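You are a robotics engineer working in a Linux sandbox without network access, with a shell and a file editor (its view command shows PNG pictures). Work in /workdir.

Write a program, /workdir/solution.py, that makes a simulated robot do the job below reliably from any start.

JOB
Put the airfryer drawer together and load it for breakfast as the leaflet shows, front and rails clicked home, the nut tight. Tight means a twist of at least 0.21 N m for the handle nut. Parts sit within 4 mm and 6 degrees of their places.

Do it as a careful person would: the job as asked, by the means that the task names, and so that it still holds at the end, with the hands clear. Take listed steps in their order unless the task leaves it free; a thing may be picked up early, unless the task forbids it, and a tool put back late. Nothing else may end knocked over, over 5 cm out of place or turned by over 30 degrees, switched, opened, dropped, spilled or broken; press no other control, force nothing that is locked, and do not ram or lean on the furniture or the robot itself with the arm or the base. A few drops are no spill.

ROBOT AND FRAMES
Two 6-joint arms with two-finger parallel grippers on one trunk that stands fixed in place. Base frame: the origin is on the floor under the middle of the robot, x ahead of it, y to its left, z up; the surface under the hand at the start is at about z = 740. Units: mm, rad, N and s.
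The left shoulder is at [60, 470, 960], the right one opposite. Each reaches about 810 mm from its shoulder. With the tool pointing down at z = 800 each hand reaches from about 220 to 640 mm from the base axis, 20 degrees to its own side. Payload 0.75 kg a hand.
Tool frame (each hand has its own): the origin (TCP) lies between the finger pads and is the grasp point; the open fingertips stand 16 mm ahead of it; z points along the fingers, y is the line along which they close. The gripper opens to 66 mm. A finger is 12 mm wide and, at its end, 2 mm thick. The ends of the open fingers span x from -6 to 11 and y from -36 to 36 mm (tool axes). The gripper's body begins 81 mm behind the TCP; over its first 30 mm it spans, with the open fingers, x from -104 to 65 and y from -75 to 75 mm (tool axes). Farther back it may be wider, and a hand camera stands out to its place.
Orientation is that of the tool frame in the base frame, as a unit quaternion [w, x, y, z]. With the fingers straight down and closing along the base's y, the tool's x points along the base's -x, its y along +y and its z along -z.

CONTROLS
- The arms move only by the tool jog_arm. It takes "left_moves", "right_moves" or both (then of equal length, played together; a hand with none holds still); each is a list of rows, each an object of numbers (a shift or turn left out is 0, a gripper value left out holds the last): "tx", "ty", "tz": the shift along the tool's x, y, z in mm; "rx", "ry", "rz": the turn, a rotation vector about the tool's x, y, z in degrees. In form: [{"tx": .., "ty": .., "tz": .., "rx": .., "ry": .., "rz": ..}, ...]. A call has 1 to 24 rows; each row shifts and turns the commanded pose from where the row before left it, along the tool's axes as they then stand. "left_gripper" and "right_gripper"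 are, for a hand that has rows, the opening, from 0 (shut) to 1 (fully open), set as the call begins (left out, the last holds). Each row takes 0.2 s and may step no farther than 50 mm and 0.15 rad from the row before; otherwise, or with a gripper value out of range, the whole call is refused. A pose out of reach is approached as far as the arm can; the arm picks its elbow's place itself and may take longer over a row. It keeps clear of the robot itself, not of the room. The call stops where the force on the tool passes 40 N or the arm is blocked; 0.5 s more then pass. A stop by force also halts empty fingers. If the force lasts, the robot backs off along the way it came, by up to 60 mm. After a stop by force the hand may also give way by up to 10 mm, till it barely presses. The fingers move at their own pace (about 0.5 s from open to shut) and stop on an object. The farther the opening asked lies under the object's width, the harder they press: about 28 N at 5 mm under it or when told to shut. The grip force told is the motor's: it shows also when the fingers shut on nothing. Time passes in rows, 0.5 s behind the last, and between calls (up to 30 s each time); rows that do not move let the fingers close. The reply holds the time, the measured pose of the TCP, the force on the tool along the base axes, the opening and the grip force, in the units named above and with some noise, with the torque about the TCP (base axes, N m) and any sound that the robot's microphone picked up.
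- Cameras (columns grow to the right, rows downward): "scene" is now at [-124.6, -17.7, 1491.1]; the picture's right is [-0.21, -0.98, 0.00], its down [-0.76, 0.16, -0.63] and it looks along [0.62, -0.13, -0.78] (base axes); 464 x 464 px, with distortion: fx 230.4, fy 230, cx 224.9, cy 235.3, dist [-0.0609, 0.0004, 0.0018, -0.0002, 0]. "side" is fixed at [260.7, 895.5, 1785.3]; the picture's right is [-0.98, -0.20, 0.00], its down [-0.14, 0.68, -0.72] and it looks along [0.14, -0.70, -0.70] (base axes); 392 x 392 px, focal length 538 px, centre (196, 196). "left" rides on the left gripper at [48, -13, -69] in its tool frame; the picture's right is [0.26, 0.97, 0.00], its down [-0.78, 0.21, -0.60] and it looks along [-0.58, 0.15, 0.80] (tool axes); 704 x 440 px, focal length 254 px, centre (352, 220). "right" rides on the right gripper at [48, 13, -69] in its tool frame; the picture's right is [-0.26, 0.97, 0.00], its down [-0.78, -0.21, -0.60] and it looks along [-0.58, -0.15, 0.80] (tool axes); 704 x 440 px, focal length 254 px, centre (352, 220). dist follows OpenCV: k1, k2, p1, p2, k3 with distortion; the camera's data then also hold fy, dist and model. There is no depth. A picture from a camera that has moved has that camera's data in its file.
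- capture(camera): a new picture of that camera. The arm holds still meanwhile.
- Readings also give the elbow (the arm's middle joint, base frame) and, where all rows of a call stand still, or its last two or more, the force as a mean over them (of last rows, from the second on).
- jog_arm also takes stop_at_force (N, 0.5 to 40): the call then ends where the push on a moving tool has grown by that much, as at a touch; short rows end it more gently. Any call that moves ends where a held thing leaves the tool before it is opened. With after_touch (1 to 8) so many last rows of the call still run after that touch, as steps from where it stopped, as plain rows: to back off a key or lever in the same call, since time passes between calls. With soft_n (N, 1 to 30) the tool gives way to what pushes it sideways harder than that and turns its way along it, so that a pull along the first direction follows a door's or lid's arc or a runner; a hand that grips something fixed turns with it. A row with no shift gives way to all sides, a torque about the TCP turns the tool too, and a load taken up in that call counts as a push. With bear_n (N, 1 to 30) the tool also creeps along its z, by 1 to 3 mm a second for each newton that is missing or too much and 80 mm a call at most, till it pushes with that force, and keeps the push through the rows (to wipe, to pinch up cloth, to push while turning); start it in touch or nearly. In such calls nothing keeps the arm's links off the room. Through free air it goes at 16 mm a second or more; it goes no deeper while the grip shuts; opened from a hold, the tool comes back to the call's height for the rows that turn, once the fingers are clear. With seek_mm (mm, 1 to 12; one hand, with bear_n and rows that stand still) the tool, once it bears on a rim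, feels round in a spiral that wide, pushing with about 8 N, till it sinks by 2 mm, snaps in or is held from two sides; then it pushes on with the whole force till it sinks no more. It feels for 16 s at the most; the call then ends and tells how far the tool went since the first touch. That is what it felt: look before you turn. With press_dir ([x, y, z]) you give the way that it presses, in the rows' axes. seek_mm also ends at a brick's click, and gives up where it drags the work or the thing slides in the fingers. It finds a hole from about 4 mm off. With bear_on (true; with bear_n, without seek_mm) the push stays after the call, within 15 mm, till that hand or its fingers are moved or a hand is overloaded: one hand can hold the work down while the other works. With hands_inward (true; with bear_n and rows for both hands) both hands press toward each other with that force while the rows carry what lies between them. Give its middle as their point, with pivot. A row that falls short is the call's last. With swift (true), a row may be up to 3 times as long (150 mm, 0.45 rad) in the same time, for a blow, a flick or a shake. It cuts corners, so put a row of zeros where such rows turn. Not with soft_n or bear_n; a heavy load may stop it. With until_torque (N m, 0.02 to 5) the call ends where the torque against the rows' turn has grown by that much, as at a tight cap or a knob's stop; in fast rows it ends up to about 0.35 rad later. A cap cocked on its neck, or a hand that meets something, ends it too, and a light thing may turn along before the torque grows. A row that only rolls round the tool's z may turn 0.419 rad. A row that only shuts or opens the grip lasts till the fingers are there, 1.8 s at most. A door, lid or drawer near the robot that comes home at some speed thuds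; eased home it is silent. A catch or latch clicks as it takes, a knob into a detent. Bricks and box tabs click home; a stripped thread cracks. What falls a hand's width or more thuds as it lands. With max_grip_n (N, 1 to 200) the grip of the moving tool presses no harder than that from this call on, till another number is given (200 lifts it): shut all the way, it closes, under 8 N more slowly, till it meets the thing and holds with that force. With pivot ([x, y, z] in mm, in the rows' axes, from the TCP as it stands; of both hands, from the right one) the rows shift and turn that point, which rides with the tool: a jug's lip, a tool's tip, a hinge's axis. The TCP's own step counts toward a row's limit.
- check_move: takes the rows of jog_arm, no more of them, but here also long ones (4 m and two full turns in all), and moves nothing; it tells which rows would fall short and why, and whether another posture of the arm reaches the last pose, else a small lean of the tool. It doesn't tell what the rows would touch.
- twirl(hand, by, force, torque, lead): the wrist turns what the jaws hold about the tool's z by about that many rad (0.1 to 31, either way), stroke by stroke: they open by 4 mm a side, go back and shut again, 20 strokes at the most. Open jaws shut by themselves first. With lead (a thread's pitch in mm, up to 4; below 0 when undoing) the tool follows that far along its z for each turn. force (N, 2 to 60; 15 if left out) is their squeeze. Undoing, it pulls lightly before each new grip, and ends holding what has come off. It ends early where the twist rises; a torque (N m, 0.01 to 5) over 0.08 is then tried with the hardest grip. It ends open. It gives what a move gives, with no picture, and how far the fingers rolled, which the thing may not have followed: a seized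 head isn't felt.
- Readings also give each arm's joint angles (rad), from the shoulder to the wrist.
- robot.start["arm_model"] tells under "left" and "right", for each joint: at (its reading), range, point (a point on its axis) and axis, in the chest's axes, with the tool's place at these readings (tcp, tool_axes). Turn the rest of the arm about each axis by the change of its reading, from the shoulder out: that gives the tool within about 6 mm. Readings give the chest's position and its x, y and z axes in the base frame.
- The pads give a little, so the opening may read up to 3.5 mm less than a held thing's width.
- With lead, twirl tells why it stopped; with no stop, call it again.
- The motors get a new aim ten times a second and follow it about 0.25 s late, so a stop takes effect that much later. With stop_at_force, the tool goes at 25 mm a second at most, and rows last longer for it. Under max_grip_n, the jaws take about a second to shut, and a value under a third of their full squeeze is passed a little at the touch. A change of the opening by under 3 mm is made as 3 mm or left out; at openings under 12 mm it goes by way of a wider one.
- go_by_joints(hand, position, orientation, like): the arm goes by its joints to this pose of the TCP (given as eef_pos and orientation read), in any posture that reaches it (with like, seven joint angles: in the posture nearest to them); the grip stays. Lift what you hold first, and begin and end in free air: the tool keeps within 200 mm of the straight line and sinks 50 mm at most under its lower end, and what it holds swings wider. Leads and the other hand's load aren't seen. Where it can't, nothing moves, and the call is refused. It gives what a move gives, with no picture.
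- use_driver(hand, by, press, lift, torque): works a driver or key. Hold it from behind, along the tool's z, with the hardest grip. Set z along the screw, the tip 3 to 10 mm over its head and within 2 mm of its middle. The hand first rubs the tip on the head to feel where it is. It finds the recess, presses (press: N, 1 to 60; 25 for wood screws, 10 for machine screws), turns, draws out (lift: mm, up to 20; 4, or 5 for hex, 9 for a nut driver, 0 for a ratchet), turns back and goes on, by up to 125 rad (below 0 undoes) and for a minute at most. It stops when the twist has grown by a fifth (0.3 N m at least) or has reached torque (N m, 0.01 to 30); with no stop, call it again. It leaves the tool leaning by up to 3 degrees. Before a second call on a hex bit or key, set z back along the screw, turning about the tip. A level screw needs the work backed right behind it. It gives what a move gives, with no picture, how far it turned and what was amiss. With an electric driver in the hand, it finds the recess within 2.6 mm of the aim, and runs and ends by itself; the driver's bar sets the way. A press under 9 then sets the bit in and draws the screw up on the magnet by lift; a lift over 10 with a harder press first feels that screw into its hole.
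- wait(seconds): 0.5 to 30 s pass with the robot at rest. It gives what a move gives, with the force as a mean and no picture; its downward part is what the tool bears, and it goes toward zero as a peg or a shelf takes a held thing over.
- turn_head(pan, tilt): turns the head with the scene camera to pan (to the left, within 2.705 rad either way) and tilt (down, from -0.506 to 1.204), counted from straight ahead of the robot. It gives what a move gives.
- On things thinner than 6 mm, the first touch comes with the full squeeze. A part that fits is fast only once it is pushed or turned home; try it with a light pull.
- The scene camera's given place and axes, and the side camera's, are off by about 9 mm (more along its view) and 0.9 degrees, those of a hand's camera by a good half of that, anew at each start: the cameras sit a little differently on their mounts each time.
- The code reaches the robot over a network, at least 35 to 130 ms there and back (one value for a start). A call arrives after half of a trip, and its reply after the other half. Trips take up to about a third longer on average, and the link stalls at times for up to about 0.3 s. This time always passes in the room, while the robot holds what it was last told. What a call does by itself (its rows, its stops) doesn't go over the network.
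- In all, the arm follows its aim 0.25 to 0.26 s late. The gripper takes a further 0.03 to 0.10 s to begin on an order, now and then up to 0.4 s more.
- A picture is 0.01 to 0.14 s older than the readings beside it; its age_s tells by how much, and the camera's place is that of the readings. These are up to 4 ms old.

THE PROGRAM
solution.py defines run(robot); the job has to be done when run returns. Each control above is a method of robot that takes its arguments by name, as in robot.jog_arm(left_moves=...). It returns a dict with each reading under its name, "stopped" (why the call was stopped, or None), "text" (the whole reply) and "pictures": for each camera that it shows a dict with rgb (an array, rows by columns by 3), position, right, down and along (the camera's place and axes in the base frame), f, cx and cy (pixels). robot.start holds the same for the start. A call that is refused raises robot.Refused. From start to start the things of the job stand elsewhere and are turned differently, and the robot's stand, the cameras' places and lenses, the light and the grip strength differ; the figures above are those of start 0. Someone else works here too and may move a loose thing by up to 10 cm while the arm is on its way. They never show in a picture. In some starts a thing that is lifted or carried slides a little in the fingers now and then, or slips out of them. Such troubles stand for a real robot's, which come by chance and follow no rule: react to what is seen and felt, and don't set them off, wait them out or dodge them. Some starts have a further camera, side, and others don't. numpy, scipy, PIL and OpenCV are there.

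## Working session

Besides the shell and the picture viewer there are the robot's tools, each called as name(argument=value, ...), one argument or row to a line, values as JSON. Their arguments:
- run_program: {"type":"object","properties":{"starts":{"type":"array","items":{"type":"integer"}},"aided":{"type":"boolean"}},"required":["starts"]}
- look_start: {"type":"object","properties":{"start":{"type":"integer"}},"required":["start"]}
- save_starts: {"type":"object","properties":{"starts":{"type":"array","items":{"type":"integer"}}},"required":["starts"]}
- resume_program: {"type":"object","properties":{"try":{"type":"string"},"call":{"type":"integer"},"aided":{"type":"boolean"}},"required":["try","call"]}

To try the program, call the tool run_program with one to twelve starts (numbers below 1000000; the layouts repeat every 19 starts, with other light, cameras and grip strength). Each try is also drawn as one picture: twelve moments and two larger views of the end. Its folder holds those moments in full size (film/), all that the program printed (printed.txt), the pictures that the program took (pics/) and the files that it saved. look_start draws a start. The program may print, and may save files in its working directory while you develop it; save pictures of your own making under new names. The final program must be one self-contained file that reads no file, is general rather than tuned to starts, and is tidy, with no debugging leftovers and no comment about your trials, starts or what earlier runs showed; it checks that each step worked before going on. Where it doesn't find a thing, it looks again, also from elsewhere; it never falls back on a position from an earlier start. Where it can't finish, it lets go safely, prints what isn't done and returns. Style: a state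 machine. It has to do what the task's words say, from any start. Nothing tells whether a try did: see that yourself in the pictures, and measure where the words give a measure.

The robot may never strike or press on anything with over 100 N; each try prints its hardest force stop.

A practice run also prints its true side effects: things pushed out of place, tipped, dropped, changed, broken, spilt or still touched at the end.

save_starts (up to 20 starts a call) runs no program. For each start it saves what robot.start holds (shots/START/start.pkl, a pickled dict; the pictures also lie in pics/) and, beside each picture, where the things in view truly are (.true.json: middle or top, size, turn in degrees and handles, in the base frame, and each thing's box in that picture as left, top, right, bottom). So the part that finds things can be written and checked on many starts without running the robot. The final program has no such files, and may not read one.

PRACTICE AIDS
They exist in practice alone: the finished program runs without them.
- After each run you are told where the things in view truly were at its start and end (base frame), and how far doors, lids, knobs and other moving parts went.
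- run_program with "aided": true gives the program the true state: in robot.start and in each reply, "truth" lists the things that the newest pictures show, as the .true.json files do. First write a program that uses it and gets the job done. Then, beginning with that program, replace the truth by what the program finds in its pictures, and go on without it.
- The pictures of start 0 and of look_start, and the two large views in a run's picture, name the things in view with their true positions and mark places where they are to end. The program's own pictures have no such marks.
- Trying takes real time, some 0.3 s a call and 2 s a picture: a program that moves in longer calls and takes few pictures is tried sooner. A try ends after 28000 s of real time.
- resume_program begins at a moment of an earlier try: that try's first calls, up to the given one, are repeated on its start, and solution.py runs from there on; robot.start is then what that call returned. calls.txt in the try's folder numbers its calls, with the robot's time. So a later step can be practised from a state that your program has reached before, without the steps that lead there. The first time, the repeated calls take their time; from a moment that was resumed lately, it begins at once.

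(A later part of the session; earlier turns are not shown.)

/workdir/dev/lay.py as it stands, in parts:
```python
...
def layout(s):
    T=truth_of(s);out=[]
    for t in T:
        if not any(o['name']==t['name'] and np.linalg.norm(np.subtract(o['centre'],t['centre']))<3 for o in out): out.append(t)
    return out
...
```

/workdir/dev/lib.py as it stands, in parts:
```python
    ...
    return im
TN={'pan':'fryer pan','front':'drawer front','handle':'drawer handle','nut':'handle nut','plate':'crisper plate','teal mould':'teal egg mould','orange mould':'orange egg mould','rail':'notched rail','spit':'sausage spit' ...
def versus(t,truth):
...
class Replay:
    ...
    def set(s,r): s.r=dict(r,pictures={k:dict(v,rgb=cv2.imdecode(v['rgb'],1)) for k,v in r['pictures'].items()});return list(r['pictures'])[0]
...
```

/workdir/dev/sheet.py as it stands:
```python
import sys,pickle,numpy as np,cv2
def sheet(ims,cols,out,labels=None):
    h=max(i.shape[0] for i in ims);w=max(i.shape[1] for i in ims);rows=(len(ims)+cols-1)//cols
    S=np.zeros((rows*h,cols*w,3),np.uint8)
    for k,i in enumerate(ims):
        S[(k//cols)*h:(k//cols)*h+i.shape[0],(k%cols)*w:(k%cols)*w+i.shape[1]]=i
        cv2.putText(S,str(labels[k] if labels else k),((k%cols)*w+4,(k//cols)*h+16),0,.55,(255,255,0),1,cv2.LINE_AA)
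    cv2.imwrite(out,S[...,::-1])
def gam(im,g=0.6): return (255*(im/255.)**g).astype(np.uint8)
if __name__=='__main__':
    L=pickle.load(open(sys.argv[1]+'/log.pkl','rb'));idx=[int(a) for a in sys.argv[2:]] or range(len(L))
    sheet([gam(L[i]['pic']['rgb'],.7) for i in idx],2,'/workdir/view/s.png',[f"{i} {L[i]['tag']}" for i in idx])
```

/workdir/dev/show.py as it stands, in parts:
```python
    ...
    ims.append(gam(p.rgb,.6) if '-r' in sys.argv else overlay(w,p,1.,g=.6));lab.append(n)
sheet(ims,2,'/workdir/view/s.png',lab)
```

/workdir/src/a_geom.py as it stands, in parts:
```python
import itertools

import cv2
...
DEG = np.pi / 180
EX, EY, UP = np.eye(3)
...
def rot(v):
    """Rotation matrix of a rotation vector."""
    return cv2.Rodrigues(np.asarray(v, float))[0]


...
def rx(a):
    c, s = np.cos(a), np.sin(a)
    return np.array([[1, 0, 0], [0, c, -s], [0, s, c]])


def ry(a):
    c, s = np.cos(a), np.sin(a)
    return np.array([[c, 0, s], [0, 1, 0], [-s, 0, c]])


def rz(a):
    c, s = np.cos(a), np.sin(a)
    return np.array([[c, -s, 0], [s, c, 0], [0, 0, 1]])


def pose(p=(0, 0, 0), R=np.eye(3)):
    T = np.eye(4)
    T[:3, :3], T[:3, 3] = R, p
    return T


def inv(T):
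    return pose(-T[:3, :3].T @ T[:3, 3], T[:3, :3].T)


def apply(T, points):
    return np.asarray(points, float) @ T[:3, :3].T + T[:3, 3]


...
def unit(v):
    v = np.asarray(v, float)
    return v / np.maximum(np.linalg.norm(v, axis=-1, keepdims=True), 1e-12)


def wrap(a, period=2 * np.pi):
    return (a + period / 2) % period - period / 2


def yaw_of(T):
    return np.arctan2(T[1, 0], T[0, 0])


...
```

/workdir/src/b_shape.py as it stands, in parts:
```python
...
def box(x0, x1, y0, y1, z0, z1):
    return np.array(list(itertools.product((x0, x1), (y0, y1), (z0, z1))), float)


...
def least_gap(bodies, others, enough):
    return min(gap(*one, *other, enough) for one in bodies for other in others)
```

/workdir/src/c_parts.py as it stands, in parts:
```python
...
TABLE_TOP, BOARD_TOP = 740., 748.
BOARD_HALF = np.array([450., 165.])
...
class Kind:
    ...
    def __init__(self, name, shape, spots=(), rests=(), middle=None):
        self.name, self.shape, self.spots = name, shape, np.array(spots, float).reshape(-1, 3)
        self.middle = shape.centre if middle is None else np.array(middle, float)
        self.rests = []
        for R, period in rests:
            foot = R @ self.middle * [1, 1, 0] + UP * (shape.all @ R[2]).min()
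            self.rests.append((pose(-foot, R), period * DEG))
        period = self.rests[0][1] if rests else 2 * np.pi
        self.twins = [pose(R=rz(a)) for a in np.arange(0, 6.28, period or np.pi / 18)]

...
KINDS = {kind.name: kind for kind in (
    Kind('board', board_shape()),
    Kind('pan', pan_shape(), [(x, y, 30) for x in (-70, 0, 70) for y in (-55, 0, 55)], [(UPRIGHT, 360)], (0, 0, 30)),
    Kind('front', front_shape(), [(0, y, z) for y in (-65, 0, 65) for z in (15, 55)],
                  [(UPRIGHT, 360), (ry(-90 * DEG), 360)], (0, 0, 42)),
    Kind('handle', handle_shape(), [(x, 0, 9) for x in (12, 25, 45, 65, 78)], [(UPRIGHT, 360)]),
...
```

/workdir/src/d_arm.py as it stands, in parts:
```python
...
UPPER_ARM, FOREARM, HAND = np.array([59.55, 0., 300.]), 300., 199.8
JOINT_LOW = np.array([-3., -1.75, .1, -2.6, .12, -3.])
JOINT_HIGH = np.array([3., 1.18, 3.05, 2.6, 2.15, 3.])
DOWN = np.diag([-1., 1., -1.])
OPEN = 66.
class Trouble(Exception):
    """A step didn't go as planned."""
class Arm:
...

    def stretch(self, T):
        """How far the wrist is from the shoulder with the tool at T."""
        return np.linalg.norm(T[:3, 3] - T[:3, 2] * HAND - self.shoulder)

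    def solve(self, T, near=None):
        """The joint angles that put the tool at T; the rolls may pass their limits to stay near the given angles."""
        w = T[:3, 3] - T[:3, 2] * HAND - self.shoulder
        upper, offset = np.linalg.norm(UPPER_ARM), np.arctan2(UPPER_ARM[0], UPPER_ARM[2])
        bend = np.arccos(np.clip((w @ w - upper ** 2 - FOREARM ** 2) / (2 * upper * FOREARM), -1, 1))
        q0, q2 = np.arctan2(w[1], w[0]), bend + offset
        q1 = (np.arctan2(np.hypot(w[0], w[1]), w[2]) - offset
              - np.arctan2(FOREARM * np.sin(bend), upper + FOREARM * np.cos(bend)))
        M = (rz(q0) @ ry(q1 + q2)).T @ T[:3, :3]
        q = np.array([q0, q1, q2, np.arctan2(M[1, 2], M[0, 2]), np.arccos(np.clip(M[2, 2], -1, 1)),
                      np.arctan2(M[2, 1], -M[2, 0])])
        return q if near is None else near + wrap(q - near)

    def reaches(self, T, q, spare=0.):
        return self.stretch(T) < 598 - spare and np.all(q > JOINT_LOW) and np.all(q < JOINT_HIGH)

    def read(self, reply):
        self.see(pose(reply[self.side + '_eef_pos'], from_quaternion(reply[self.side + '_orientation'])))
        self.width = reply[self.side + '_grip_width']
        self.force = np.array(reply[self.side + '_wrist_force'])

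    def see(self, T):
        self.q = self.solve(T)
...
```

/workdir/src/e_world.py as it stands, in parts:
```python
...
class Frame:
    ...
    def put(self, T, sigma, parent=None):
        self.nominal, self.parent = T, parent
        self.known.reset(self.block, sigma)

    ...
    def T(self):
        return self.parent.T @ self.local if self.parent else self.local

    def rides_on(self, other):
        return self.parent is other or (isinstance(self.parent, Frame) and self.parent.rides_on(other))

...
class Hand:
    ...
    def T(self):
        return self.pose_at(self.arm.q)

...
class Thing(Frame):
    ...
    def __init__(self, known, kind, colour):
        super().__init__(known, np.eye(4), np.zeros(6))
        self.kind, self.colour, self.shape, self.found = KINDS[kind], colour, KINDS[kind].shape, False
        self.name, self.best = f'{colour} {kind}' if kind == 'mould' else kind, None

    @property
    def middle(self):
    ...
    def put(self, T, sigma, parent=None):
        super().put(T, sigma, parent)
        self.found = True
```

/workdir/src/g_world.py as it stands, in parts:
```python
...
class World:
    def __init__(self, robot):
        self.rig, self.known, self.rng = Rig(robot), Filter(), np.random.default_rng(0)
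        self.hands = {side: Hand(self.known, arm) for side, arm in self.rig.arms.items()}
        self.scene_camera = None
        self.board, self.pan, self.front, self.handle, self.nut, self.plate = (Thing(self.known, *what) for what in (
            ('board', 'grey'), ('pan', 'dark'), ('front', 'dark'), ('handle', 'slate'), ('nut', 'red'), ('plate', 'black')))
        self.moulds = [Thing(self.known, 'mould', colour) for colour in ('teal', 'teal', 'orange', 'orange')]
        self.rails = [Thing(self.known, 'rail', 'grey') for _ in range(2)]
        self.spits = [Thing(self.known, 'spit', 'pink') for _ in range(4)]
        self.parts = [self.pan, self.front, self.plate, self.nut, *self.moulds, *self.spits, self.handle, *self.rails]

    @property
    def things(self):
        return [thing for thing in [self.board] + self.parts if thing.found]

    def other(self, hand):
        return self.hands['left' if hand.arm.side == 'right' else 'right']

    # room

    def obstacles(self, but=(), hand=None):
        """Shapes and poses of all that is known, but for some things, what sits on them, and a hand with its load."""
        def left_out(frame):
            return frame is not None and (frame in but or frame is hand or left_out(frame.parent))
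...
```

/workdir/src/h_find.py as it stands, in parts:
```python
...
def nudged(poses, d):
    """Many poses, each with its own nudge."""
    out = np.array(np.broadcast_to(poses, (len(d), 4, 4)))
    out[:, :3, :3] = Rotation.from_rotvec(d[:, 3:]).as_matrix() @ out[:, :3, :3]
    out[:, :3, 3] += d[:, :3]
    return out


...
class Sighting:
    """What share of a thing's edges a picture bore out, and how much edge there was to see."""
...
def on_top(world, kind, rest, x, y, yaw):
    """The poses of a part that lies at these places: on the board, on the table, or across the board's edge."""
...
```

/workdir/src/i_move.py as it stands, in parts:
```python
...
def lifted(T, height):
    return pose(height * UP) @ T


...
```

```bash
cd /workdir
python3 - <<'EOF'
s=open('src/d_arm.py').read()
a=s.index("    def stretch(self, T):");b=s.index("    def read(self, reply):")
s=s[:a]+'''    def stretch(self, T):
        """How far the wrist is from the shoulder with the tool at T, which may be many poses."""
        return np.linalg.norm(T[..., :3, 3] - T[..., :3, 2] * HAND - self.shoulder, axis=-1)

    def solve(self, T, near=None):
        """The joint angles that put the tool at T; the rolls may pass their limits to stay near the given angles."""
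        x, y, z = np.moveaxis(T[..., :3, 3] - T[..., :3, 2] * HAND - self.shoulder, -1, 0)
        bend = np.arccos(np.clip((x * x + y * y + z * z - UPPER ** 2 - FOREARM ** 2) / (2 * UPPER * FOREARM), -1, 1))
        q0, q2 = np.arctan2(y, x), bend + CROOK
        q1 = np.arctan2(np.hypot(x, y), z) - CROOK - np.arctan2(FOREARM * np.sin(bend), UPPER + FOREARM * np.cos(bend))
        c0, s0, c, s = (f(a)[..., None] for a in (q0, q1 + q2) for f in (np.cos, np.sin))
        out, aside, up = c0 * T[..., 0, :3] + s0 * T[..., 1, :3], c0 * T[..., 1, :3] - s0 * T[..., 0, :3], T[..., 2, :3]
        under, along = c * out - s * up, s * out + c * up
        q = np.stack([q0, q1, q2, np.arctan2(aside[..., 2], under[..., 2]), np.arccos(np.clip(along[..., 2], -1, 1)),
                      np.arctan2(along[..., 1], -along[..., 0])], -1)
        return q if near is None else near + wrap(q - near)

    @staticmethod
    def span(q):
        """How far the wrist is from the shoulder at these joint angles."""
        return np.sqrt(UPPER ** 2 + FOREARM ** 2 + 2 * UPPER * FOREARM * np.cos(np.maximum(q[..., 2] - CROOK, 0)))

    def reaches(self, T, q, spare=0.):
        return max(self.stretch(T) - 4, self.span(q)) < REACH - spare and np.all(q > JOINT_LOW) and np.all(q < JOINT_HIGH)

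'''+s[b:]
s=s.replace("JOINT_LOW =","UPPER, CROOK, REACH = np.linalg.norm(UPPER_ARM), np.arctan2(UPPER_ARM[0], UPPER_ARM[2]), 598.\nJOINT_LOW =",1)
open('src/d_arm.py','w').write(s)
s=open('src/c_parts.py').read()
s=s.replace("period or np.pi / 18","period or np.pi / 12")
open('src/c_parts.py','w').write(s)
EOF
cat > src/j_grasp.py <<'EOF'
# ---------------------------------------------------------------- ways to hold the parts

PAD = np.array([1.5, 0., 10.])


class Grasp:
    """The tool's pose in a part's frame, with the pads on point and closing along across.

    The fingers lean by tilt from the direction toward. Only some grasps serve to put the part into its seat."""

    def __init__(self, point, across, toward, tilt, width, spare, cost=0., squeeze=200., seats=True):
        along = rot(across * tilt * DEG) @ toward
        R = np.c_[np.cross(across, along), across, along]
        self.T, self.point = pose(point - R @ PAD, R), np.array(point, float)
        self.width, self.opening, self.squeeze, self.seats = width, min(OPEN, width + spare), squeeze, seats
        self.tilt, self.cost = tilt, cost + (tilt / 40) ** 2


def pinches(points, directions, width, spare, toward=(-UP,), most=50, cost=lambda point: 0., **how):
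    return [Grasp(point, k * across, way, tilt, width, spare, cost(point), **how) for point in points for across in directions
            for way in toward for k in (1, -1) for tilt in range(-most, most + 1, 10)]


AROUND = [rz(a * DEG) @ EX for a in range(0, 180, 15)]
GRASPS = {
    'pan': (pinches([(x, k * 78.5, 64) for x in (0, -50, 50) for k in (1, -1)], [EY], 3., 22, cost=lambda p: abs(p[0]) / 80)
            + pinches([(k * 93.5, y, 64) for y in (0, -40, 40) for k in (1, -1)], [EX], 3., 22, cost=lambda p: abs(p[1]) / 80)),
    'front': (pinches([(0, y, 76) for y in (0, -20, 20)], [EX], 19.6, 14, cost=lambda p: abs(p[1]) / 20)
              + pinches([(25, 0, 34)], [EY], 27., 16, [unit((-1, 0, -1))], 20, seats=False)),
    'handle': pinches([(32, 0, 8.5)], [EY], 24.4, 16),
    'nut': pinches([(0, 0, 10)], AROUND, 29.4, 16, most=30),
    'plate': pinches([(0, 0, 39)], [EX], 7.8, 20) + pinches([(0, 0, 39)], [EY], 29.2, 18, cost=lambda p: .3),
    'mould': pinches([(0, 0, 38)], AROUND, 47., 19, squeeze=10.),
    'rail': (pinches([(x, 0, 11) for x in (0, -40, 40)], [EY], 11., 16, cost=lambda p: abs(p[0]) / 25)
             + [grasp for k in (1, -1) for grasp in
                pinches([(x, k * 2.5, 13) for x in (0, -40, 40)], [UP], 26., 14, [-k * EY], 40, seats=False)]),
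    'spit': pinches([(0, y, .5) for y in (0, -20, 20)], [EX], 22., 10, cost=lambda p: abs(p[1]) / 20, squeeze=4.)}


def strain(hand, T):
    """How awkward it is for a hand to be at each of many poses; infinite where it can't."""
    q = hand.arm.solve(T) - hand.known.x[hand.offset]
    span = np.maximum(hand.arm.span(q), hand.arm.stretch(T) - 4)
    cost = ((np.maximum(0, span - 540) / 50) ** 2 + (q[..., 3] / 1.5) ** 2 + (q[..., 5] / 2.8) ** 4
            + (np.maximum(0, .6 - q[..., 4]) / .3) ** 2)
    return np.where((span < REACH - 5) & np.all((q > JOINT_LOW + .1) & (q < JOINT_HIGH - .1), -1), cost, np.inf)


def backed(T, way):
    return T @ pose((0, 0, -way))
EOF
cd dev; cat > stat0.py <<'EOF'
from lib import *
R=Replay('024_start14');w=World(R);L,Rr=w.hands['left'],w.hands['right']
def cost(h,kind,T,rise,only=lambda g:True):
    G=[g for g in GRASPS[kind] if g.seats and only(g)];GT=np.array([g.T for g in G]);c=np.array([g.cost for g in G])
    tw=np.array(KINDS[kind].twins if KINDS[kind].rests[0][1] else [np.eye(4)])
    P=(T@tw)[:,None]@GT
    s=strain(h,P)+c+np.where(np.isfinite(strain(h,pose((0,0,rise))@P)),0,np.inf);return s.min()
def ops(S):
    F=S@pose((107.5,0,10))
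    return dict(front=cost(Rr,'front',F,45),handle=cost(Rr,'handle',F@pose((26.4,0,45)),50),nut=cost(Rr,'nut',F@pose((26.4,0,69)),30,lambda g:g.tilt==0 and abs(g.T[0,0])>.99),
      plate=cost(L,'plate',S@pose((0,0,3)),95,lambda g:abs(g.tilt)<=20),mould=max(cost(L,'mould',S@pose((i*45,j*36,3)),50) for i in(1,-1) for j in(1,-1)),
      rail=max(min(cost(h,'rail',S@pose((0,j*78.5,65.6)),35) for h in(L,Rr)) for j in(1,-1)),
      railL=max(cost(L,'rail',S@pose((0,j*78.5,65.6)),35) for j in(1,-1)),railR=max(cost(Rr,'rail',S@pose((0,j*78.5,65.6)),35) for j in(1,-1)),
      spit=max(cost(Rr,'spit',S@pose((x,0,83.3)),30) for x in(-60,-20,20,60)))
for x in(370,395,420,445):
  res=[]
  for y in range(-80,81,10):
    for yaw in range(-180,180,15):
        o=ops(pose((x,y,748),rz(yaw*DEG)));res.append((sum(v for k,v in o.items() if k not in('railL','railR')),y,yaw,o))
  res.sort(key=lambda r:r[0]);print('x',x)
  seen=set()
  for t,y,yaw,o in res:
    if yaw in seen or len(seen)>9: continue
    seen.add(yaw);print(f'  {t:.1f} y{y} yaw{yaw}',' '.join(f'{k}{v:.1f}' for k,v in o.items()))
EOF
export OMP_NUM_THREADS=1 OPENBLAS_NUM_THREADS=1; time python3 stat0.py
```

```text
x 370
  0.8 y0 yaw-180 front0.0 handle0.0 nut0.0 plate0.1 mould0.3 rail0.0 railL1.7 railR1.7 spit0.3
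  0.8 y0 yaw165 front0.0 handle0.1 nut0.1 plate0.1 mould0.3 rail0.0 railL0.8 railRinf spit0.2
  0.9 y10 yaw-60 front0.0 handle0.1 nut0.0 plate0.2 mould0.3 rail0.1 railL0.1 railRinf spit0.3
  1.0 y-20 yaw-165 front0.0 handle0.0 nut0.0 plate0.1 mould0.4 rail0.0 railLinf railR0.4 spit0.5
  1.1 y-10 yaw-45 front0.1 handle0.1 nut0.1 plate0.4 mould0.3 rail0.1 railL0.3 railRinf spit0.1
  1.3 y-70 yaw-150 front0.0 handle0.0 nut0.0 plate0.3 mould0.7 rail0.0 railLinf railR0.0 spit0.2
  1.3 y0 yaw-75 front0.0 handle0.0 nut0.0 plate0.2 mould0.3 rail0.3 railL0.3 railR1.1 spit0.5
  1.4 y-40 yaw150 front0.0 handle0.1 nut0.1 plate0.6 mould0.6 rail0.1 railL0.8 railRinf spit0.0
  1.7 y-60 yaw-135 front0.1 handle0.0 nut0.0 plate0.3 mould0.7 rail0.0 railLinf railR0.0 spit0.7
  1.7 y-50 yaw-90 front0.0 handle0.0 nut0.0 plate0.6 mould0.7 rail0.1 railL1.1 railR0.1 spit0.2
x 395
  1.2 y10 yaw-180 front0.0 handle0.0 nut0.0 plate0.1 mould0.4 rail0.0 railL1.6 railR3.6 spit0.7
  1.3 y0 yaw165 front0.1 handle0.1 nut0.1 plate0.2 mould0.5 rail0.0 railL0.9 railRinf spit0.3
  1.4 y10 yaw-60 front0.1 handle0.1 nut0.1 plate0.4 mould0.3 rail0.1 railL0.1 railRinf spit0.4
  1.5 y-40 yaw-165 front0.0 handle0.0 nut0.0 plate0.3 mould0.7 rail0.0 railLinf railR0.3 spit0.5
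  1.8 y20 yaw-75 front0.0 handle0.0 nut0.0 plate0.2 mould0.3 rail0.3 railL0.3 railR2.2 spit1.0
  1.8 y-40 yaw150 front0.0 handle0.1 nut0.1 plate0.6 mould0.8 rail0.1 railL0.9 railRinf spit0.1
  1.9 y-40 yaw-45 front0.0 handle0.1 nut0.1 plate0.6 mould0.7 rail0.3 railL0.6 railRinf spit0.1
  2.0 y-50 yaw-150 front0.0 handle0.0 nut0.0 plate0.3 mould0.7 rail0.1 railLinf railR0.1 spit1.0
  2.4 y-40 yaw-90 front0.0 handle0.0 nut0.0 plate0.7 mould0.8 rail0.4 railL1.4 railR0.4 spit0.5
  2.6 y-40 yaw-105 front0.0 handle0.0 nut0.0 plate0.5 mould0.8 rail0.2 railL3.6 railR0.2 spit1.1
x 420
  1.8 y0 yaw-180 front0.0 handle0.0 nut0.0 plate0.3 mould0.6 rail0.0 railL3.5 railR3.5 spit0.8
  1.8 y-10 yaw165 front0.1 handle0.1 nut0.1 plate0.5 mould0.7 rail0.1 railL1.4 railRinf spit0.3
  2.1 y-10 yaw-60 front0.1 handle0.1 nut0.2 plate0.6 mould0.6 rail0.3 railL0.3 railRinf spit0.3
  2.3 y-20 yaw-165 front0.0 handle0.0 nut0.0 plate0.3 mould0.7 rail0.0 railLinf railR0.8 spit1.3
  2.6 y20 yaw-75 front0.1 handle0.0 nut0.0 plate0.4 mould0.5 rail0.4 railL0.4 railRinf spit1.3
  2.8 y-40 yaw150 front0.1 handle0.2 nut0.3 plate0.8 mould1.1 rail0.3 railL1.2 railRinf spit0.1
  3.0 y-40 yaw-45 front0.1 handle0.5 nut0.5 plate0.7 mould1.0 rail0.3 railL0.6 railRinf spit0.1
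  3.4 y-50 yaw-150 front0.0 handle0.0 nut0.0 plate0.5 mould0.9 rail0.2 railLinf railR0.2 spit1.8
  3.5 y-30 yaw-90 front0.0 handle0.0 nut0.0 plate0.8 mould0.9 rail0.8 railL1.6 railR0.8 spit1.0
  3.8 y-40 yaw-105 front0.0 handle0.0 nut0.0 plate0.7 mould1.1 rail0.3 railLinf railR0.3 spit1.6
x 445
  2.6 y0 yaw-180 front0.1 handle0.0 nut0.0 plate0.4 mould0.7 rail0.1 railL4.2 railR4.2 spit1.3
  2.9 y-10 yaw165 front0.1 handle0.1 nut0.3 plate0.8 mould0.9 rail0.1 railL1.7 railRinf spit0.6
  3.3 y-20 yaw-60 front0.1 handle0.3 nut0.4 plate0.6 mould0.9 rail0.6 railL0.6 railRinf spit0.4
  3.3 y0 yaw-75 front0.1 handle0.0 nut0.1 plate0.6 mould0.7 rail0.8 railL0.8 railRinf spit1.1
  3.6 y-20 yaw-165 front0.0 handle0.0 nut0.0 plate0.4 mould1.0 rail0.1 railLinf railR1.0 spit2.1
  4.0 y-40 yaw150 front0.1 handle0.4 nut0.5 plate1.1 mould1.4 rail0.3 railL1.4 railRinf spit0.3
  4.9 y-30 yaw-90 front0.0 handle0.0 nut0.0 plate1.2 mould1.3 rail1.2 railL2.5 railR1.2 spit1.2
  5.0 y-50 yaw-45 front0.1 handle0.8 nut0.9 plate1.1 mould1.4 rail0.6 railL0.9 railRinf spit0.1
  inf y-80 yaw-150 front0.0 handle0.0 nut0.0 plateinf mould3.0 rail0.1 railLinf railR0.1 spitinf
  inf y-80 yaw-135 front0.1 handle0.0 nut0.0 plateinf mould2.5 rail0.1 railLinf railR0.1 spitinf
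real	0m17.919s
user	0m17.528s
sys	0m0.092s
```

```bash
cd /workdir; cat > src/k_plan.py <<'EOF'
# ---------------------------------------------------------------- planning how a part gets to its place

REGRASP = 3.
FAN = np.array([rz(a)[:2, 0] for a in np.arange(16) * np.pi / 8])


class Plan:
    """A hand takes a part with a grasp, perhaps passes it on at a meeting, and it ends at target."""

    def __init__(self, cost, part, hand, grasp, twin, target, meeting=None, second=None):
        self.cost, self.part, self.hand, self.grasp, self.twin = cost, part, hand, grasp, twin
        self.target, self.meeting, self.second, self.final = target, meeting, second, False


def cheapest(*plans):
    return min((plan for plan in plans if plan), key=lambda plan: plan.cost, default=None)


def in_order(costs, most):
    """The indices of the lowest finite costs, the lowest first."""
    order = np.argsort(costs, axis=None)[:most]
    return zip(*np.unravel_index(order[np.isfinite(costs.ravel()[order])], costs.shape))


def efforts(hand, grasps, poses, rise):
    """For each pose of a part and each grasp, how awkward it is to hold the part there and so high above."""
    T = np.asarray(poses)[:, None] @ np.array([grasp.T for grasp in grasps])
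    return np.where(np.isfinite(strain(hand, lifted(T, rise))), strain(hand, T), np.inf)


def seating_efforts(hand, part, seats):
    """For each pose of its seat and each grasp, how awkward it is to put a part in."""
    grasps = GRASPS[part.kind.name]
    return (efforts(hand, grasps, seats, part.seat.entry + 22)
            + [grasp.cost if grasp.seats else np.inf for grasp in grasps])


def tightness(world, hand, part, T, grasp, width, ways=(0, 25)):
    """A cost for how little room the fingers have about a part at T; infinite if there is none."""
    near = [(thing.shape, thing.T) for thing in world.things if thing not in (part, world.board) and not thing.rides_on(part)]
    room = 6.
    for way in ways:
        bodies = hand.bodies(backed(T @ grasp.T, way), width)
        if world.room(bodies, [(part.shape, T), (world.board.shape, world.board.T)], .2) < .2:
            return np.inf
        room = min(room, least_gap(bodies, near, room))
        if room < .5:
            return np.inf
    return (6 - room) / 4


def takes(world, part, hand):
    """For each grasp, the cost of taking a part from where it lies, and the twin of its pose that serves best."""
    grasps, twins, known = GRASPS[part.kind.name], part.kind.twins, {}
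    costs = .5 * efforts(hand, grasps, part.T @ np.array(twins), 35)
    for k, g in zip(*np.nonzero(np.isfinite(costs))):
        key = np.round(twins[k] @ grasps[g].T + .0123, 2).tobytes()
        if key not in known:
            known[key] = tightness(world, hand, part, part.T @ twins[k], grasps[g], grasps[g].opening)
        costs[k, g] += known[key]
    return costs.min(0), [twins[k] for k in costs.argmin(0)]


def plan_direct(world, part, starts, targets, ends):
    """The best way for one hand; starts holds what takes tells, and ends the costs by target and grasp, for each hand."""
    grasps, best = GRASPS[part.kind.name], None
    for hand, (costs, twins) in starts.items():
        total = costs + ends[hand]
        for t, g in in_order(total, 250):
            if best and total[t, g] >= best.cost:
                break
            cost = total[t, g] + tightness(world, hand, part, targets[t], grasps[g], grasps[g].release)
            if np.isfinite(cost):
                best = cheapest(best, Plan(cost, part, hand, grasps[g], twins[g], targets[t]))
    return best


def meetings(part):
    """Poses of a part in the air between the hands."""
    return np.array([pose((x, 0, 960), rz(yaw * DEG) @ ry(pitch * DEG) @ rx(roll * DEG)) @ pose(-part.kind.middle)
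                     for x in (330, 400) for yaw in range(0, 360, 30) for pitch in (-25, 0, 25) for roll in range(0, 360, 45)])


def plan_handover(world, part, starts, targets, ends):
    """The best way on which one hand passes a part to the other."""
    grasps, places, best = GRASPS[part.kind.name], meetings(part), None
    there = {hand: efforts(hand, grasps, places, 0) for hand in world.hands.values()}
    for giver, (costs, twins) in starts.items():
        taker = world.other(giver)
        giving, taking = there[giver] + costs, there[taker] + ends[taker].min(0) + REGRASP
        pairs = np.array([(column[:, None] + taking).min(0) for column in giving.T])
        for a, b in in_order(pairs, 1500):
            if best and pairs[a, b] >= best.cost:
                break
            first, second = grasps[a], grasps[b]
            if np.linalg.norm(first.point - second.point) < 30:
                continue
            place = places[np.argmin(giving[:, a] + taking[:, b])]
            if all(least_gap(giver.bodies(backed(place @ first.T, one), first.opening),
                             taker.bodies(backed(place @ second.T, other), second.opening), 12) >= 12
                   for one, other in ((0, 0), (0, 30), (30, 0))):
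                for t, in in_order(ends[taker][:, b], 10):
                    cost = (pairs[a, b] + ends[taker][t, b] - ends[taker][:, b].min()
                            + tightness(world, taker, part, targets[t], second, second.release))
                    if np.isfinite(cost):
                        best = cheapest(best, Plan(cost, part, giver, first, twins[a], targets[t], place, second))
    return best


def plan_way(world, part, starts, targets, ends):
    plan = plan_direct(world, part, starts, targets, ends)
    if part.kind.passable and (plan is None or plan.cost > REGRASP + 1):
        plan = cheapest(plan, plan_handover(world, part, starts, targets, ends))
    return plan


def ground(corners, step=12.):
    """Points all over the ground that lies under a convex body."""
    rim = cv2.convexHull(corners[:, :2].astype(np.float32))[:, 0].astype(float)
    edge = np.vstack([np.linspace(a, b, int(np.linalg.norm(b - a) / step) + 2)[:-1] for a, b in zip(rim, np.roll(rim, -1, 0))])
    points = np.vstack([edge.mean(0) + (edge - edge.mean(0)) * share for share in (1, .66, .33)])
    return points[np.unique(np.round(points / step * 2), axis=0, return_index=True)[1]]


def grounds(world, but):
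    """The ground that each loose part takes up, and the rack."""
    taken = {part: ground(apply(part.T, part.shape.all)) for part in world.parts
             if part.found and part is not but and not part.rides_on(but) and not part.carried}
    taken[world.board] = ground(apply(world.board.T, np.vstack(world.board.shape.corners[1:])))
    return taken


def ground_gaps(corners, poses, points):
    """How far the ground under a convex body keeps from points, in each of many upright poses."""
    reach = (corners[:, :2] @ FAN.T).max(0).astype(np.float32)
    gaps = []
    for T in np.array_split(poses, len(poses) * len(points) // 200000 + 1):
        local = ((points - T[:, None, :2, 3]) @ T[:, :2, :2]).astype(np.float32)
        gaps.append((local @ FAN.T.astype(np.float32) - reach).max(2).min(1))
    return np.concatenate(gaps)


def free_spots(world, part, reserved):
    """Upright poses of a part on the board that are clear of the others and of reserved ground, and a cost for each."""
    n, B = 5000, world.board.T
    places = apply(B, np.c_[world.rng.uniform(-1, 1, (n, 2)) * BOARD_HALF, np.zeros(n)])
    poses = nudged(part.kind.rests[0][0], np.c_[places, np.zeros((n, 2)), world.rng.uniform(0, 2 * np.pi, n)])
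    corners = box(*np.c_[part.shape.low, part.shape.high].ravel())
    seen_as = inv(B) @ poses
    on_board = corners @ seen_as[:, :2, :3].transpose(0, 2, 1) + seen_as[:, None, :2, 3]
    poses = poses[np.all(np.abs(on_board) < BOARD_HALF - 6, (1, 2)) & (poses[:, 0, 3] < 600)]
    room = np.min([ground_gaps(part.shape.all, poses, points) for points in [reserved, *grounds(world, part).values()]], 0)
    costs = np.where(room > 12, np.square(np.maximum(0, 45 - room) / 18), np.inf)
    best = np.array([k for k, in in_order(costs, 400)], int)
    return poses[best], costs[best]


def plan_aside(world, part, starts, pan_pose, reserved):
    """The best way to set a part down upright where it is out of the way, and easily taken to its seat."""
    spots, costs = free_spots(world, part, reserved)
    if not len(spots):
        return None
    grasps, hands, seat = GRASPS[part.kind.name], world.hands.values(), part.seat.on(pan_pose)
    there = {hand: efforts(hand, grasps, spots, 35) for hand in hands}
    onward = np.full(len(spots), 2 * REGRASP + 2)
    for hand in hands:
        twins = np.array(part.kind.twins[:1 + (len(part.kind.twins) == 2)])
        ends = seating_efforts(hand, part, seat @ twins).min(0)
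        onward = np.minimum(onward, (.5 * there[hand] + ends).min(1))
    upright = [grasp.cost if grasp.T[2, 2] < -.3 else np.inf for grasp in grasps]
    return plan_way(world, part, starts, spots, {hand: .5 * there[hand] + upright + (costs + onward)[:, None] for hand in hands})


def plan_fitting(world, part):
    """The best way to put a part into its seat, or else somewhere from where it can be put there."""
    hands = world.hands.values()
    starts, seats = {hand: takes(world, part, hand) for hand in hands}, [part.seat.T]
    plan = plan_way(world, part, starts, seats, {hand: seating_efforts(hand, part, seats) for hand in hands})
    if plan:
        plan.final = True
    if plan is None or plan.cost > REGRASP + 1:
        detour = plan_aside(world, part, starts, world.pan.T, drawer_ground(world.pan.T))
        if detour:
            detour.cost += REGRASP + 2 * part.detours
        plan = cheapest(plan, detour)
    return plan


# ---------------------------------------------------------------- planning where the pan goes

DRAWER = np.vstack([box(-95, 118, -85, 85, 0, 1), box(118, 222, -20, 20, 0, 1)])
STRIDE, SWING = 20., 15 * DEG
CLEARING = {'rail': 1., 'mould': 2., 'nut': 2., 'handle': 2., 'front': 4., 'plate': 5., 'spit': 30., 'board': 99.}


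def drawer_ground(T):
    return ground(apply(T, DRAWER))


def nut_grips(seat):
    """The two poses of the tool from which the nut is turned, with the fingers clear of the front."""
    return np.array([seat @ pose((0, 0, 13), rz(a) @ DOWN) @ pose(-PAD) for a in (np.pi, 0)])


def station_costs(world, poses):
    """How awkward all the work that is left would be with the pan in each of many poses."""
    costs = np.zeros(len(poses))
    for part in world.parts:
        if part.seat and not part.seated:
            hands = world.hands.values() if part.kind.name == 'rail' else [min(
                world.hands.values(), key=lambda hand: np.linalg.norm(hand.arm.shoulder - part.middle))]
            effort = np.min([seating_efforts(hand, part, part.seat.on(poses)).min(1) for hand in hands], 0)
            costs += np.minimum(effort, 15) * (1 if part in (world.front, world.plate, *world.rails) else .5)
    if not world.nut_tight:
        grips = nut_grips(world.nut.seat.on(poses))
        costs += np.minimum(np.min([strain(hand, grips).min(0) for hand in world.hands.values()], 0), 30)
    seen_as = inv(world.board.T) @ poses
    pressed = np.array([(112, 0, 0), (-70, 78, 0), (70, 78, 0), (-70, -78, 0), (70, -78, 0)])[:, None]
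    beyond = np.abs(np.sum(seen_as[:, :2, :3] * pressed[:, None], -1) + seen_as[:, :2, 3]) - BOARD_HALF
    return costs + np.maximum(beyond.max((0, 2)) + 4, 0) / 3


def plan_drag(world):
    """The way on which the pan is best dragged to where both hands can work in it, and the parts that are in that way."""
    pan, start = world.pan, world.pan.T
    origin = np.r_[start[:2, 3], yaw_of(start)]
    xs = range(min(0, int((355 - origin[0]) / STRIDE)), max(1, int((520 - origin[0]) / STRIDE) + 1))
    ys = range(min(0, int((-160 - origin[1]) / STRIDE)), max(0, int((160 - origin[1]) / STRIDE)) + 1)
    nodes = list(itertools.product(xs, ys, range(24)))
    index, places = {node: k for k, node in enumerate(nodes)}, origin + np.array(nodes) * [STRIDE, STRIDE, SWING]
    poses = nudged(pose((0, 0, BOARD_TOP)), np.c_[places[:, :2], np.zeros((len(nodes), 3)), places[:, 2]])
    first, taken = index[0, 0, 0], grounds(world, pan)
    body = np.vstack([apply(inv(start) @ thing.T, thing.shape.all) for thing in world.things if thing is pan or thing.rides_on(pan)])
    gone = np.linalg.norm(places[:, :2] - origin[:2], axis=1) + 100 * np.abs(wrap(places[:, 2] - origin[2]))
    gaps = np.array([ground_gaps(body, poses, points) for points in taken.values()])
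    blocked = gaps < np.minimum(14, gaps[:, first, None] - 1 + .05 * gone)
    behind = np.max((inv(world.board.T) @ poses)[:, 1] @ np.c_[body, np.ones(len(body))].T, 1)
    allowed = behind < max(behind[first] + 5, BOARD_HALF[1] + 40)

    stations = np.flatnonzero((places[:, 0] < 480) & (np.abs(places[:, 1]) < 100) | (np.arange(len(nodes)) == first))
    endings = dict(zip(stations, station_costs(world, poses[stations])))
    crowded = dict(zip(stations, np.array([ground_gaps(DRAWER, poses[stations], points) < 16 for points in taken.values()]).T))
    prices = np.array([CLEARING[thing.kind.name] for thing in taken])
    queue, reached, best = [(0., first, first, np.zeros(len(taken), bool))], {}, (np.inf,)
    offers = {first: 0.}
    while queue and queue[0][0] < best[0]:
        cost, k, before, moved = heapq.heappop(queue)
        if k in reached:
            continue
        reached[k] = before
        if k in endings:
            total = cost + endings[k] + prices @ (crowded[k] & ~moved)
            best = (total, k, moved | crowded[k]) if total < best[0] else best
        for step in itertools.product((-1, 0, 1), repeat=3):
            n = index.get((nodes[k][0] + step[0], nodes[k][1] + step[1], (nodes[k][2] + step[2]) % 24))
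            if n is not None and n not in reached and allowed[n]:
                far = 1 + max(0, places[n, 0] - 450) / 80
                offer = (cost + .04 * np.hypot(step[0], step[1]) + .07 * far * abs(step[2]) + .8 * (k == first)
                         + prices @ (blocked[:, n] & ~moved))
                if offer < offers.get(n, np.inf):
                    offers[n] = offer
                    heapq.heappush(queue, (offer, n, k, moved | blocked[:, n]))
    way = [best[1]]
    while way[-1] != first:
        way.append(reached[way[-1]])
    return poses[way[::-1]], [thing for thing, moved in zip(taken, best[2]) if moved and thing is not world.board]


def plan_pull(world, way):
    """The hand and the grasp that take the pan farthest along its way, and the part of the way that they cover."""
    pan, options = world.pan, []
    for hand in world.hands.values():
        grasps = GRASPS['pan']
        costs = efforts(hand, grasps, way, 5) + [grasp.cost for grasp in grasps]
        costs[0] += 0 * efforts(hand, grasps, way[:1], 35)[0]
        rolls = hand.arm.solve(way[:, None] @ np.array([grasp.T for grasp in grasps]))
        costs[1:][np.abs(np.diff(rolls, axis=0)).max(2) > .8] = np.inf
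        worst = np.maximum.accumulate(np.nan_to_num(costs, nan=np.inf, posinf=np.inf))
        merits = .5 * worst - np.arange(len(way))[:, None] * 4 / len(way)
        for k, g in in_order(merits[1:], 400):
            options.append((merits[k + 1, g], len(options), hand, grasps[g], k + 2))
    for _, _, hand, grasp, n in sorted(options):
        if all(np.isfinite(tightness(world, hand, pan, T, grasp, grasp.opening)) for T in way[:n]):
            return hand, grasp, way[1:n]
    raise Trouble('neither hand can get hold of the pan')
EOF
git mv 2>/dev/null; mv src/k_hands.py src/l_hands.py
python3 - <<'EOF'
s=open('src/a_geom.py').read()
s=s.replace("import itertools\n","import heapq\nimport itertools\n")
open('src/a_geom.py','w').write(s)
s=open('src/j_grasp.py').read()
s=s.replace("self.tilt, self.cost = tilt, cost + (tilt / 40) ** 2","self.release, self.tilt, self.cost = width + 7, tilt, cost + (tilt / 40) ** 2")
open('src/j_grasp.py','w').write(s)
s=open('src/c_parts.py').read()
s=s.replace("""        self.twins = [pose(R=rz(a)) for a in np.arange(0, 6.28, period or np.pi / 12)]
""","""        self.twins = [pose(R=rz(a)) for a in np.arange(0, 6.28, period or np.pi / 12)]
        self.passable = name in ('front', 'handle', 'rail', 'spit')
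""")
open('src/c_parts.py','w').write(s)
s=open('src/e_world.py').read()
s=s.replace("""        self.name, self.best = f'{colour} {kind}' if kind == 'mould' else kind, None
""","""        self.name, self.best = f'{colour} {kind}' if kind == 'mould' else kind, None
        self.seat, self.seated, self.detours = None, False, 0
""")
s+='''

class Seat:
    """Where a part belongs on its base, and how far above that place it first meets the base.

    Some parts are pushed home with a force, while the hand feels about for the way in."""

    def __init__(self, base, place, entry, push=0., clicks=False):
        self.base, self.local, self.entry, self.push, self.clicks = base, pose(place), entry, push, clicks

    @property
    def T(self):
        return self.base.T @ self.local

    def on(self, pan_pose):
        return (self.base.seat.on(pan_pose) if self.base.seat else pan_pose) @ self.local
'''
open('src/e_world.py','w').write(s)
s=open('src/g_world.py').read()
s=s.replace("""*self.spits, self.handle, *self.rails]
""","""*self.spits, self.handle, *self.rails]
        self.leaflet = [self.front, self.handle, self.nut, self.plate, *self.moulds, *self.rails, *self.spits]
        self.front.seat = Seat(self.pan, (107.5, 0, 10), 25.4, push=15., clicks=True)
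        self.handle.seat = Seat(self.front, (26.4, 0, 45), 30., push=6.)
        self.nut.seat = Seat(self.front, (26.4, 0, 69.5), 6., push=6.)
        self.plate.seat = Seat(self.pan, (0, 0, 3), 68.)
        for mould, (x, y) in zip(self.moulds, ((-45, 36), (45, -36), (45, 36), (-45, -36))):
            mould.seat = Seat(self.plate, (x, y, 0), 15.)
        for rail, y in zip(self.rails, (78.5, -78.5)):
            rail.seat = Seat(self.pan, (0, y, 65.6), 17.4, push=20., clicks=True)
        for spit, x in zip(self.spits, (-60, -20, 20, 60)):
            spit.seat = Seat(self.pan, (x, 0, 83.3), 10.)
        self.nut_tight = False
""")
open('src/g_world.py','w').write(s)
EOF
cd dev; cat > plan0.py <<'EOF'
"""plans the whole job on the true layouts, without the robot"""
from lib import *
from lay import layout
R=Replay('024_start14')
def true_world(s):
    w=World(R);L=layout(s)
    for h in w.hands.values(): h.arm.q=h.arm.solve(pose((450,-430*h.arm.sign,1150),ry(-80*DEG)@DOWN))
    for t in [w.board]+w.parts:
        x=[o for o in L if o['name']==TN[t.name]][0];L.remove(x);Rm=rz(x['yaw']*DEG);c=np.array(x['centre'],float)
        if t is w.board: t.put(pose((*c[:2],748),Rm),np.zeros(6));continue
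        rest=t.kind.rests[int(x['tilt']>45)][0]
        if t is w.front and x['tilt']>45: Rm=Rm
        T=pose(R=Rm)@rest;cc=apply(T,t.shape.centre);m=apply(T,t.kind.middle);p=c-cc+m
        T=on_top(w,t.kind,rest,np.array([p[0]]),np.array([p[1]]),np.array([x['yaw']*DEG]))[0]
        t.put(T,np.zeros(6));t.best=Sighting(.8,50)
    return w
def pp(T): return f'({T[0,3]:.0f},{T[1,3]:.0f},{yaw_of(T)/DEG:.0f})'
def tell(p): return f"{p.part.name} {p.cost:.1f} {p.hand.arm.side[0]}{p.grasp.tilt}"+(f">{p.second.tilt}" if p.second else '')+('' if p.final else pp(p.target))
def draw(w,im=None,col=None):
    if im is None: im=np.full((330,620,3),255,np.uint8)
    for t in w.things:
        c=apply(t.T,t.shape.all)[:,:2];h=cv2.convexHull(np.c_[310-c[:,1]*.5,400-c[:,0]*.5].astype(np.int32));cv2.polylines(im,[h],True,col or (190,190,190),1)
    return im
ims=[]
for s in map(int,sys.argv[1:]):
    w=true_world(s);t0=time.time();out=[];im=draw(w)
    try:
      for it in range(12):
        way,block=plan_drag(w)
        if block:
            res=np.vstack([ground(apply(T,w.pan.shape.all),25) for T in way]+[drawer_ground(way[-1])])
            p=cheapest(*[plan_aside(w,b,{h:takes(w,b,h) for h in w.hands.values()},way[-1],res) for b in block[-1:]])
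            if not p: out.append('NO ASIDE '+str([b.name for b in block]));break
            out.append(tell(p));p.part.put(p.target,np.zeros(6))
        elif len(way)>1:
            h,g,part=plan_pull(w,way);out.append(f'pull {h.arm.side[0]}{g.tilt} {pp(way[0])}>{pp(part[-1])}{"" if len(part)==len(way)-1 else "..."}');w.pan.put(part[-1],np.zeros(6))
        else: break
      draw(w,im,(0,0,255));t1=time.time()
      for part in w.leaflet:
        for it in range(3):
            p=plan_fitting(w,part)
            if not p: out.append('NO PLAN '+part.name);break
            out.append(tell(p))
            if p.final: break
            part.put(p.target,np.zeros(6));part.detours+=1
        part.put(part.seat.local,np.zeros(6),part.seat.base);part.seated=True
    except Trouble as e: out.append(str(e))
    cv2.putText(im,str(s),(5,20),0,.7,(0,0,0),2);ims.append(im)
    print(s,f'{t1-t0:.0f}+{time.time()-t1:.0f}s',' | '.join(out).replace('orange mould','om').replace('teal mould','tm'),flush=True)
sheet(ims,2,'/workdir/view/s.png')
EOF
export OMP_NUM_THREADS=1 OPENBLAS_NUM_THREADS=1; time python3 plan0.py 0 16
```

```text
0 30+20s rail 4.1 r10>-10(479,271,32) | rail 1.5 r0(584,-454,-88) | pull r-20 (495,-99,-90)>(395,-59,180) | front 1.4 r0 | handle 0.0 r0 | nut 0.0 r0 | plate 0.9 l-20 | tm 1.5 l-30 | tm 3.1 l0(482,175,-136) | tm 5.1 l0(467,119,-170) | tm 7.1 l0(486,147,-156) | om 1.7 r10 | om 3.3 l0(505,175,178) | om 5.3 l0(469,120,-177) | om 7.3 l0(526,193,-146) | rail 0.1 r0 | rail 0.1 l-10 | spit 0.5 r10 | spit 0.5 r10 | spit 0.6 r10 | spit 0.6 r10
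16 22+53s rail 2.1 l0(402,325,43) | rail 5.4 l-20>0(418,-146,12) | NO ASIDE ['front'] | front 11.5 r10(465,16,177) | front 13.4 l20(444,39,160) | front 15.2 l-10(421,38,-150) | handle 11.2 r-10(485,-12,-129) | handle 13.2 r-10(360,66,-94) | handle 15.0 l0(369,111,-53) | nut 11.0 r0(384,-47,157) | nut 13.0 r0(381,-58,82) | nut 15.0 r0(358,-51,115) | plate 2.1 l30 | tm 3.8 l0(457,110,-139) | tm 5.8 l0(597,387,-103) | tm 7.8 l0(451,95,-139) | tm 3.7 l0(599,479,-24) | tm 5.7 l0(582,322,-111) | tm 7.7 l0(572,306,-117) | om 4.9 l10(561,357,-163) | om 6.8 l0(594,368,7) | om 8.8 l0(592,399,-151) | om 3.3 l0(431,79,-114) | om 5.3 l0(375,37,-112) | om 7.3 l0(592,440,-77) | rail 11.0 r0(424,-90,-135) | rail 13.0 r0(400,-81,-130) | rail 15.0 r0(395,-70,50) | rail 0.5 l-10 | spit 3.8 r0(441,-64,-133) | spit 0.7 l-30 | spit 4.0 r0(450,-55,-129) | spit 1.0 l-30 | spit 4.8 r10(415,-29,176) | spit 1.6 l-30 | spit 5.5 r10(361,-129,175) | spit 2.7 l-40/workdir/src/k_plan.py:275: RuntimeWarning: invalid value encountered in multiply
  costs[0] += 0 * efforts(hand, grasps, way[:1], 35)[0]

real	2m5.378s
user	1m59.725s
sys	0m5.402s
```

```bash
cd /workdir/dev; sed -i 's/^for s in map(int,sys.argv\[1:\]):/for s in map(int,sys.argv[1:] if __name__=="__main__" else []):/; s/^sheet(ims,2/if ims: sheet(ims,2/' plan0.py; cat > tmp.py <<'EOF'
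from plan0 import *
w=true_world(0);w.pan.put(pose((395,-20,748),rz(np.pi)),np.zeros(6))
for p in w.rails: p.found=False
for part in w.leaflet[:8]: part.put(part.seat.local,np.zeros(6),part.seat.base)
h=w.hands['left'];m=w.moulds[2];print(m.seat.local[:3,3])
for up,wd in((0,54),(9,52)):
  print('up',up,'width',wd)
  for tilt in(-30,-20,-10,0,10,20,30):
    row=[]
    for a in range(0,360,15):
        g=Grasp((0,0,38),rz(a*DEG)@EX,-UP,tilt,47,19);T=lifted(m.seat.T,up)@g.T
        near=[(t.shape,t.T) for t in w.things if t is not m]
        row.append(least_gap(h.bodies(T,wd)[:3],near,9))
    print(f'{tilt:3d}',' '.join(f'{v:3.0f}' for v in row))
w=true_world(16);print(w.front.T)
for h in w.hands.values():
    c,tw=takes(w,w.front,h);print(c[-10:]);print([round(world_r,1) for g in GRASPS['front'][-10:] for world_r in [w.room(h.bodies(w.front.T@g.T,g.opening),[(t.shape,t.T) for t in w.things])]],strain(h,w.front.T@np.array([g.T for g in GRASPS['front'][-10:]])))
EOF
python3 tmp.py; python3 -c "
from lay import *
print([t for t in layout(16) if 'front' in t['name']])"
```

```text
[45. 36.  0.]
up 0 width 54
-30 -10 -11  -7  -6  -5  -6  -8  -5   2   8   3  -2 -10 -14 -14 -14 -13 -11  -9 -12 -13 -14 -14 -14
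-20  -8  -5  -5  -4  -4  -5  -4  -3  -1   4   0  -3  -9 -13 -14 -12  -9  -6  -7  -5  -9 -13 -14 -13
-10  -8  -5  -4  -1  -1  -2  -3  -4  -3   0  -3  -5  -7 -10 -10  -7  -3  -4  -3  -2  -2  -7  -9 -10
  0  -7  -8  -8  -5  -1  -1  -1  -1  -1  -5  -8  -8  -7  -8  -5  -3  -1  -1  -1  -1  -1  -3  -6  -8
 10  -8 -12 -12 -11  -6  -4  -2  -2  -6 -10 -12 -12  -8  -5  -3  -2  -2  -2  -2  -2  -1   3  -2  -5
 20  -9 -14 -14 -14 -13  -8  -7  -8 -13 -13 -14 -14  -9 -10  -6  -4  -4  -6  -6  -3   1   6   1  -3
 30 -15 -15 -15 -15 -13 -13 -12 -14 -13 -14 -14 -14 -11 -11  -7  -7 -12 -12 -11  -8  -8  -8  -7  -7
up 9 width 52
-30  -7  -5  -3  -4  -5  -5  -3   2   5   9   8   2  -7 -12 -12 -13 -12 -10  -9  -7 -12 -12 -12 -12
-20  -5   1  -1  -4  -5  -5  -3   1   2   7   5   2  -5  -8  -8  -8  -6   0  -3  -5  -5  -8  -8  -8
-10  -2   1   2  -1  -2  -3  -2  -1   0   3   2   1  -2  -4  -4  -2   0  -1  -2  -3  -2  -2  -5  -4
  0   0  -2  -2  -0   0  -2  -1  -3  -2   0  -2  -2   0  -1  -0  -0  -1  -3  -1  -2   0   2   0  -1
 10  -3  -5  -7  -5  -2  -0  -2  -5  -4  -5  -7  -6  -3   1  -0  -3  -4  -4  -2  -0   2   5   3   1
 20  -6 -10 -11 -12  -9  -4  -3  -5  -9 -11 -11 -10  -6  -3  -4  -5  -6  -5  -3   1   4   9   5   2
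 30  -8 -13 -13 -13 -13 -12  -9 -13 -13 -12 -12 -13  -8  -5  -3  -4  -5  -5  -4  -1  -1  -1  -1  -1
[[  0.    -0.24  -0.97 585.75]
 [  0.     0.97  -0.24 -47.84]
 [  1.     0.     0.   757.8 ]
 [  0.     0.     0.     1.  ]]
[inf inf inf inf inf inf inf inf inf inf]
[np.float64(6.8), np.float64(7.7), np.float64(7.5), np.float64(7.5), np.float64(7.7), np.float64(7.7), np.float64(7.5), np.float64(7.5), np.float64(-7.4), np.float64(-14.4)] [inf inf inf inf inf inf inf inf inf inf]
[1.16 0.77 0.35 0.07 0.16 0.44 0.26 0.4   inf  inf]
[np.float64(6.8), np.float64(7.7), np.float64(7.5), np.float64(7.5), np.float64(7.7), np.float64(7.7), np.float64(7.5), np.float64(7.5), np.float64(-7.4), np.float64(-14.4)] [2.32 1.54 0.7  0.14 0.32 0.87 0.52 0.81 1.33 1.81]
[{'name': 'drawer front', 'centre': [545.0, -58.0, 772.0], 'size': [48.0, 170.0, 84.0], 'yaw': 14.0, 'tilt': 90, 'foot_top_z': [748.0, 796.0], 'box': [343, 181, 425, 284]}]
```

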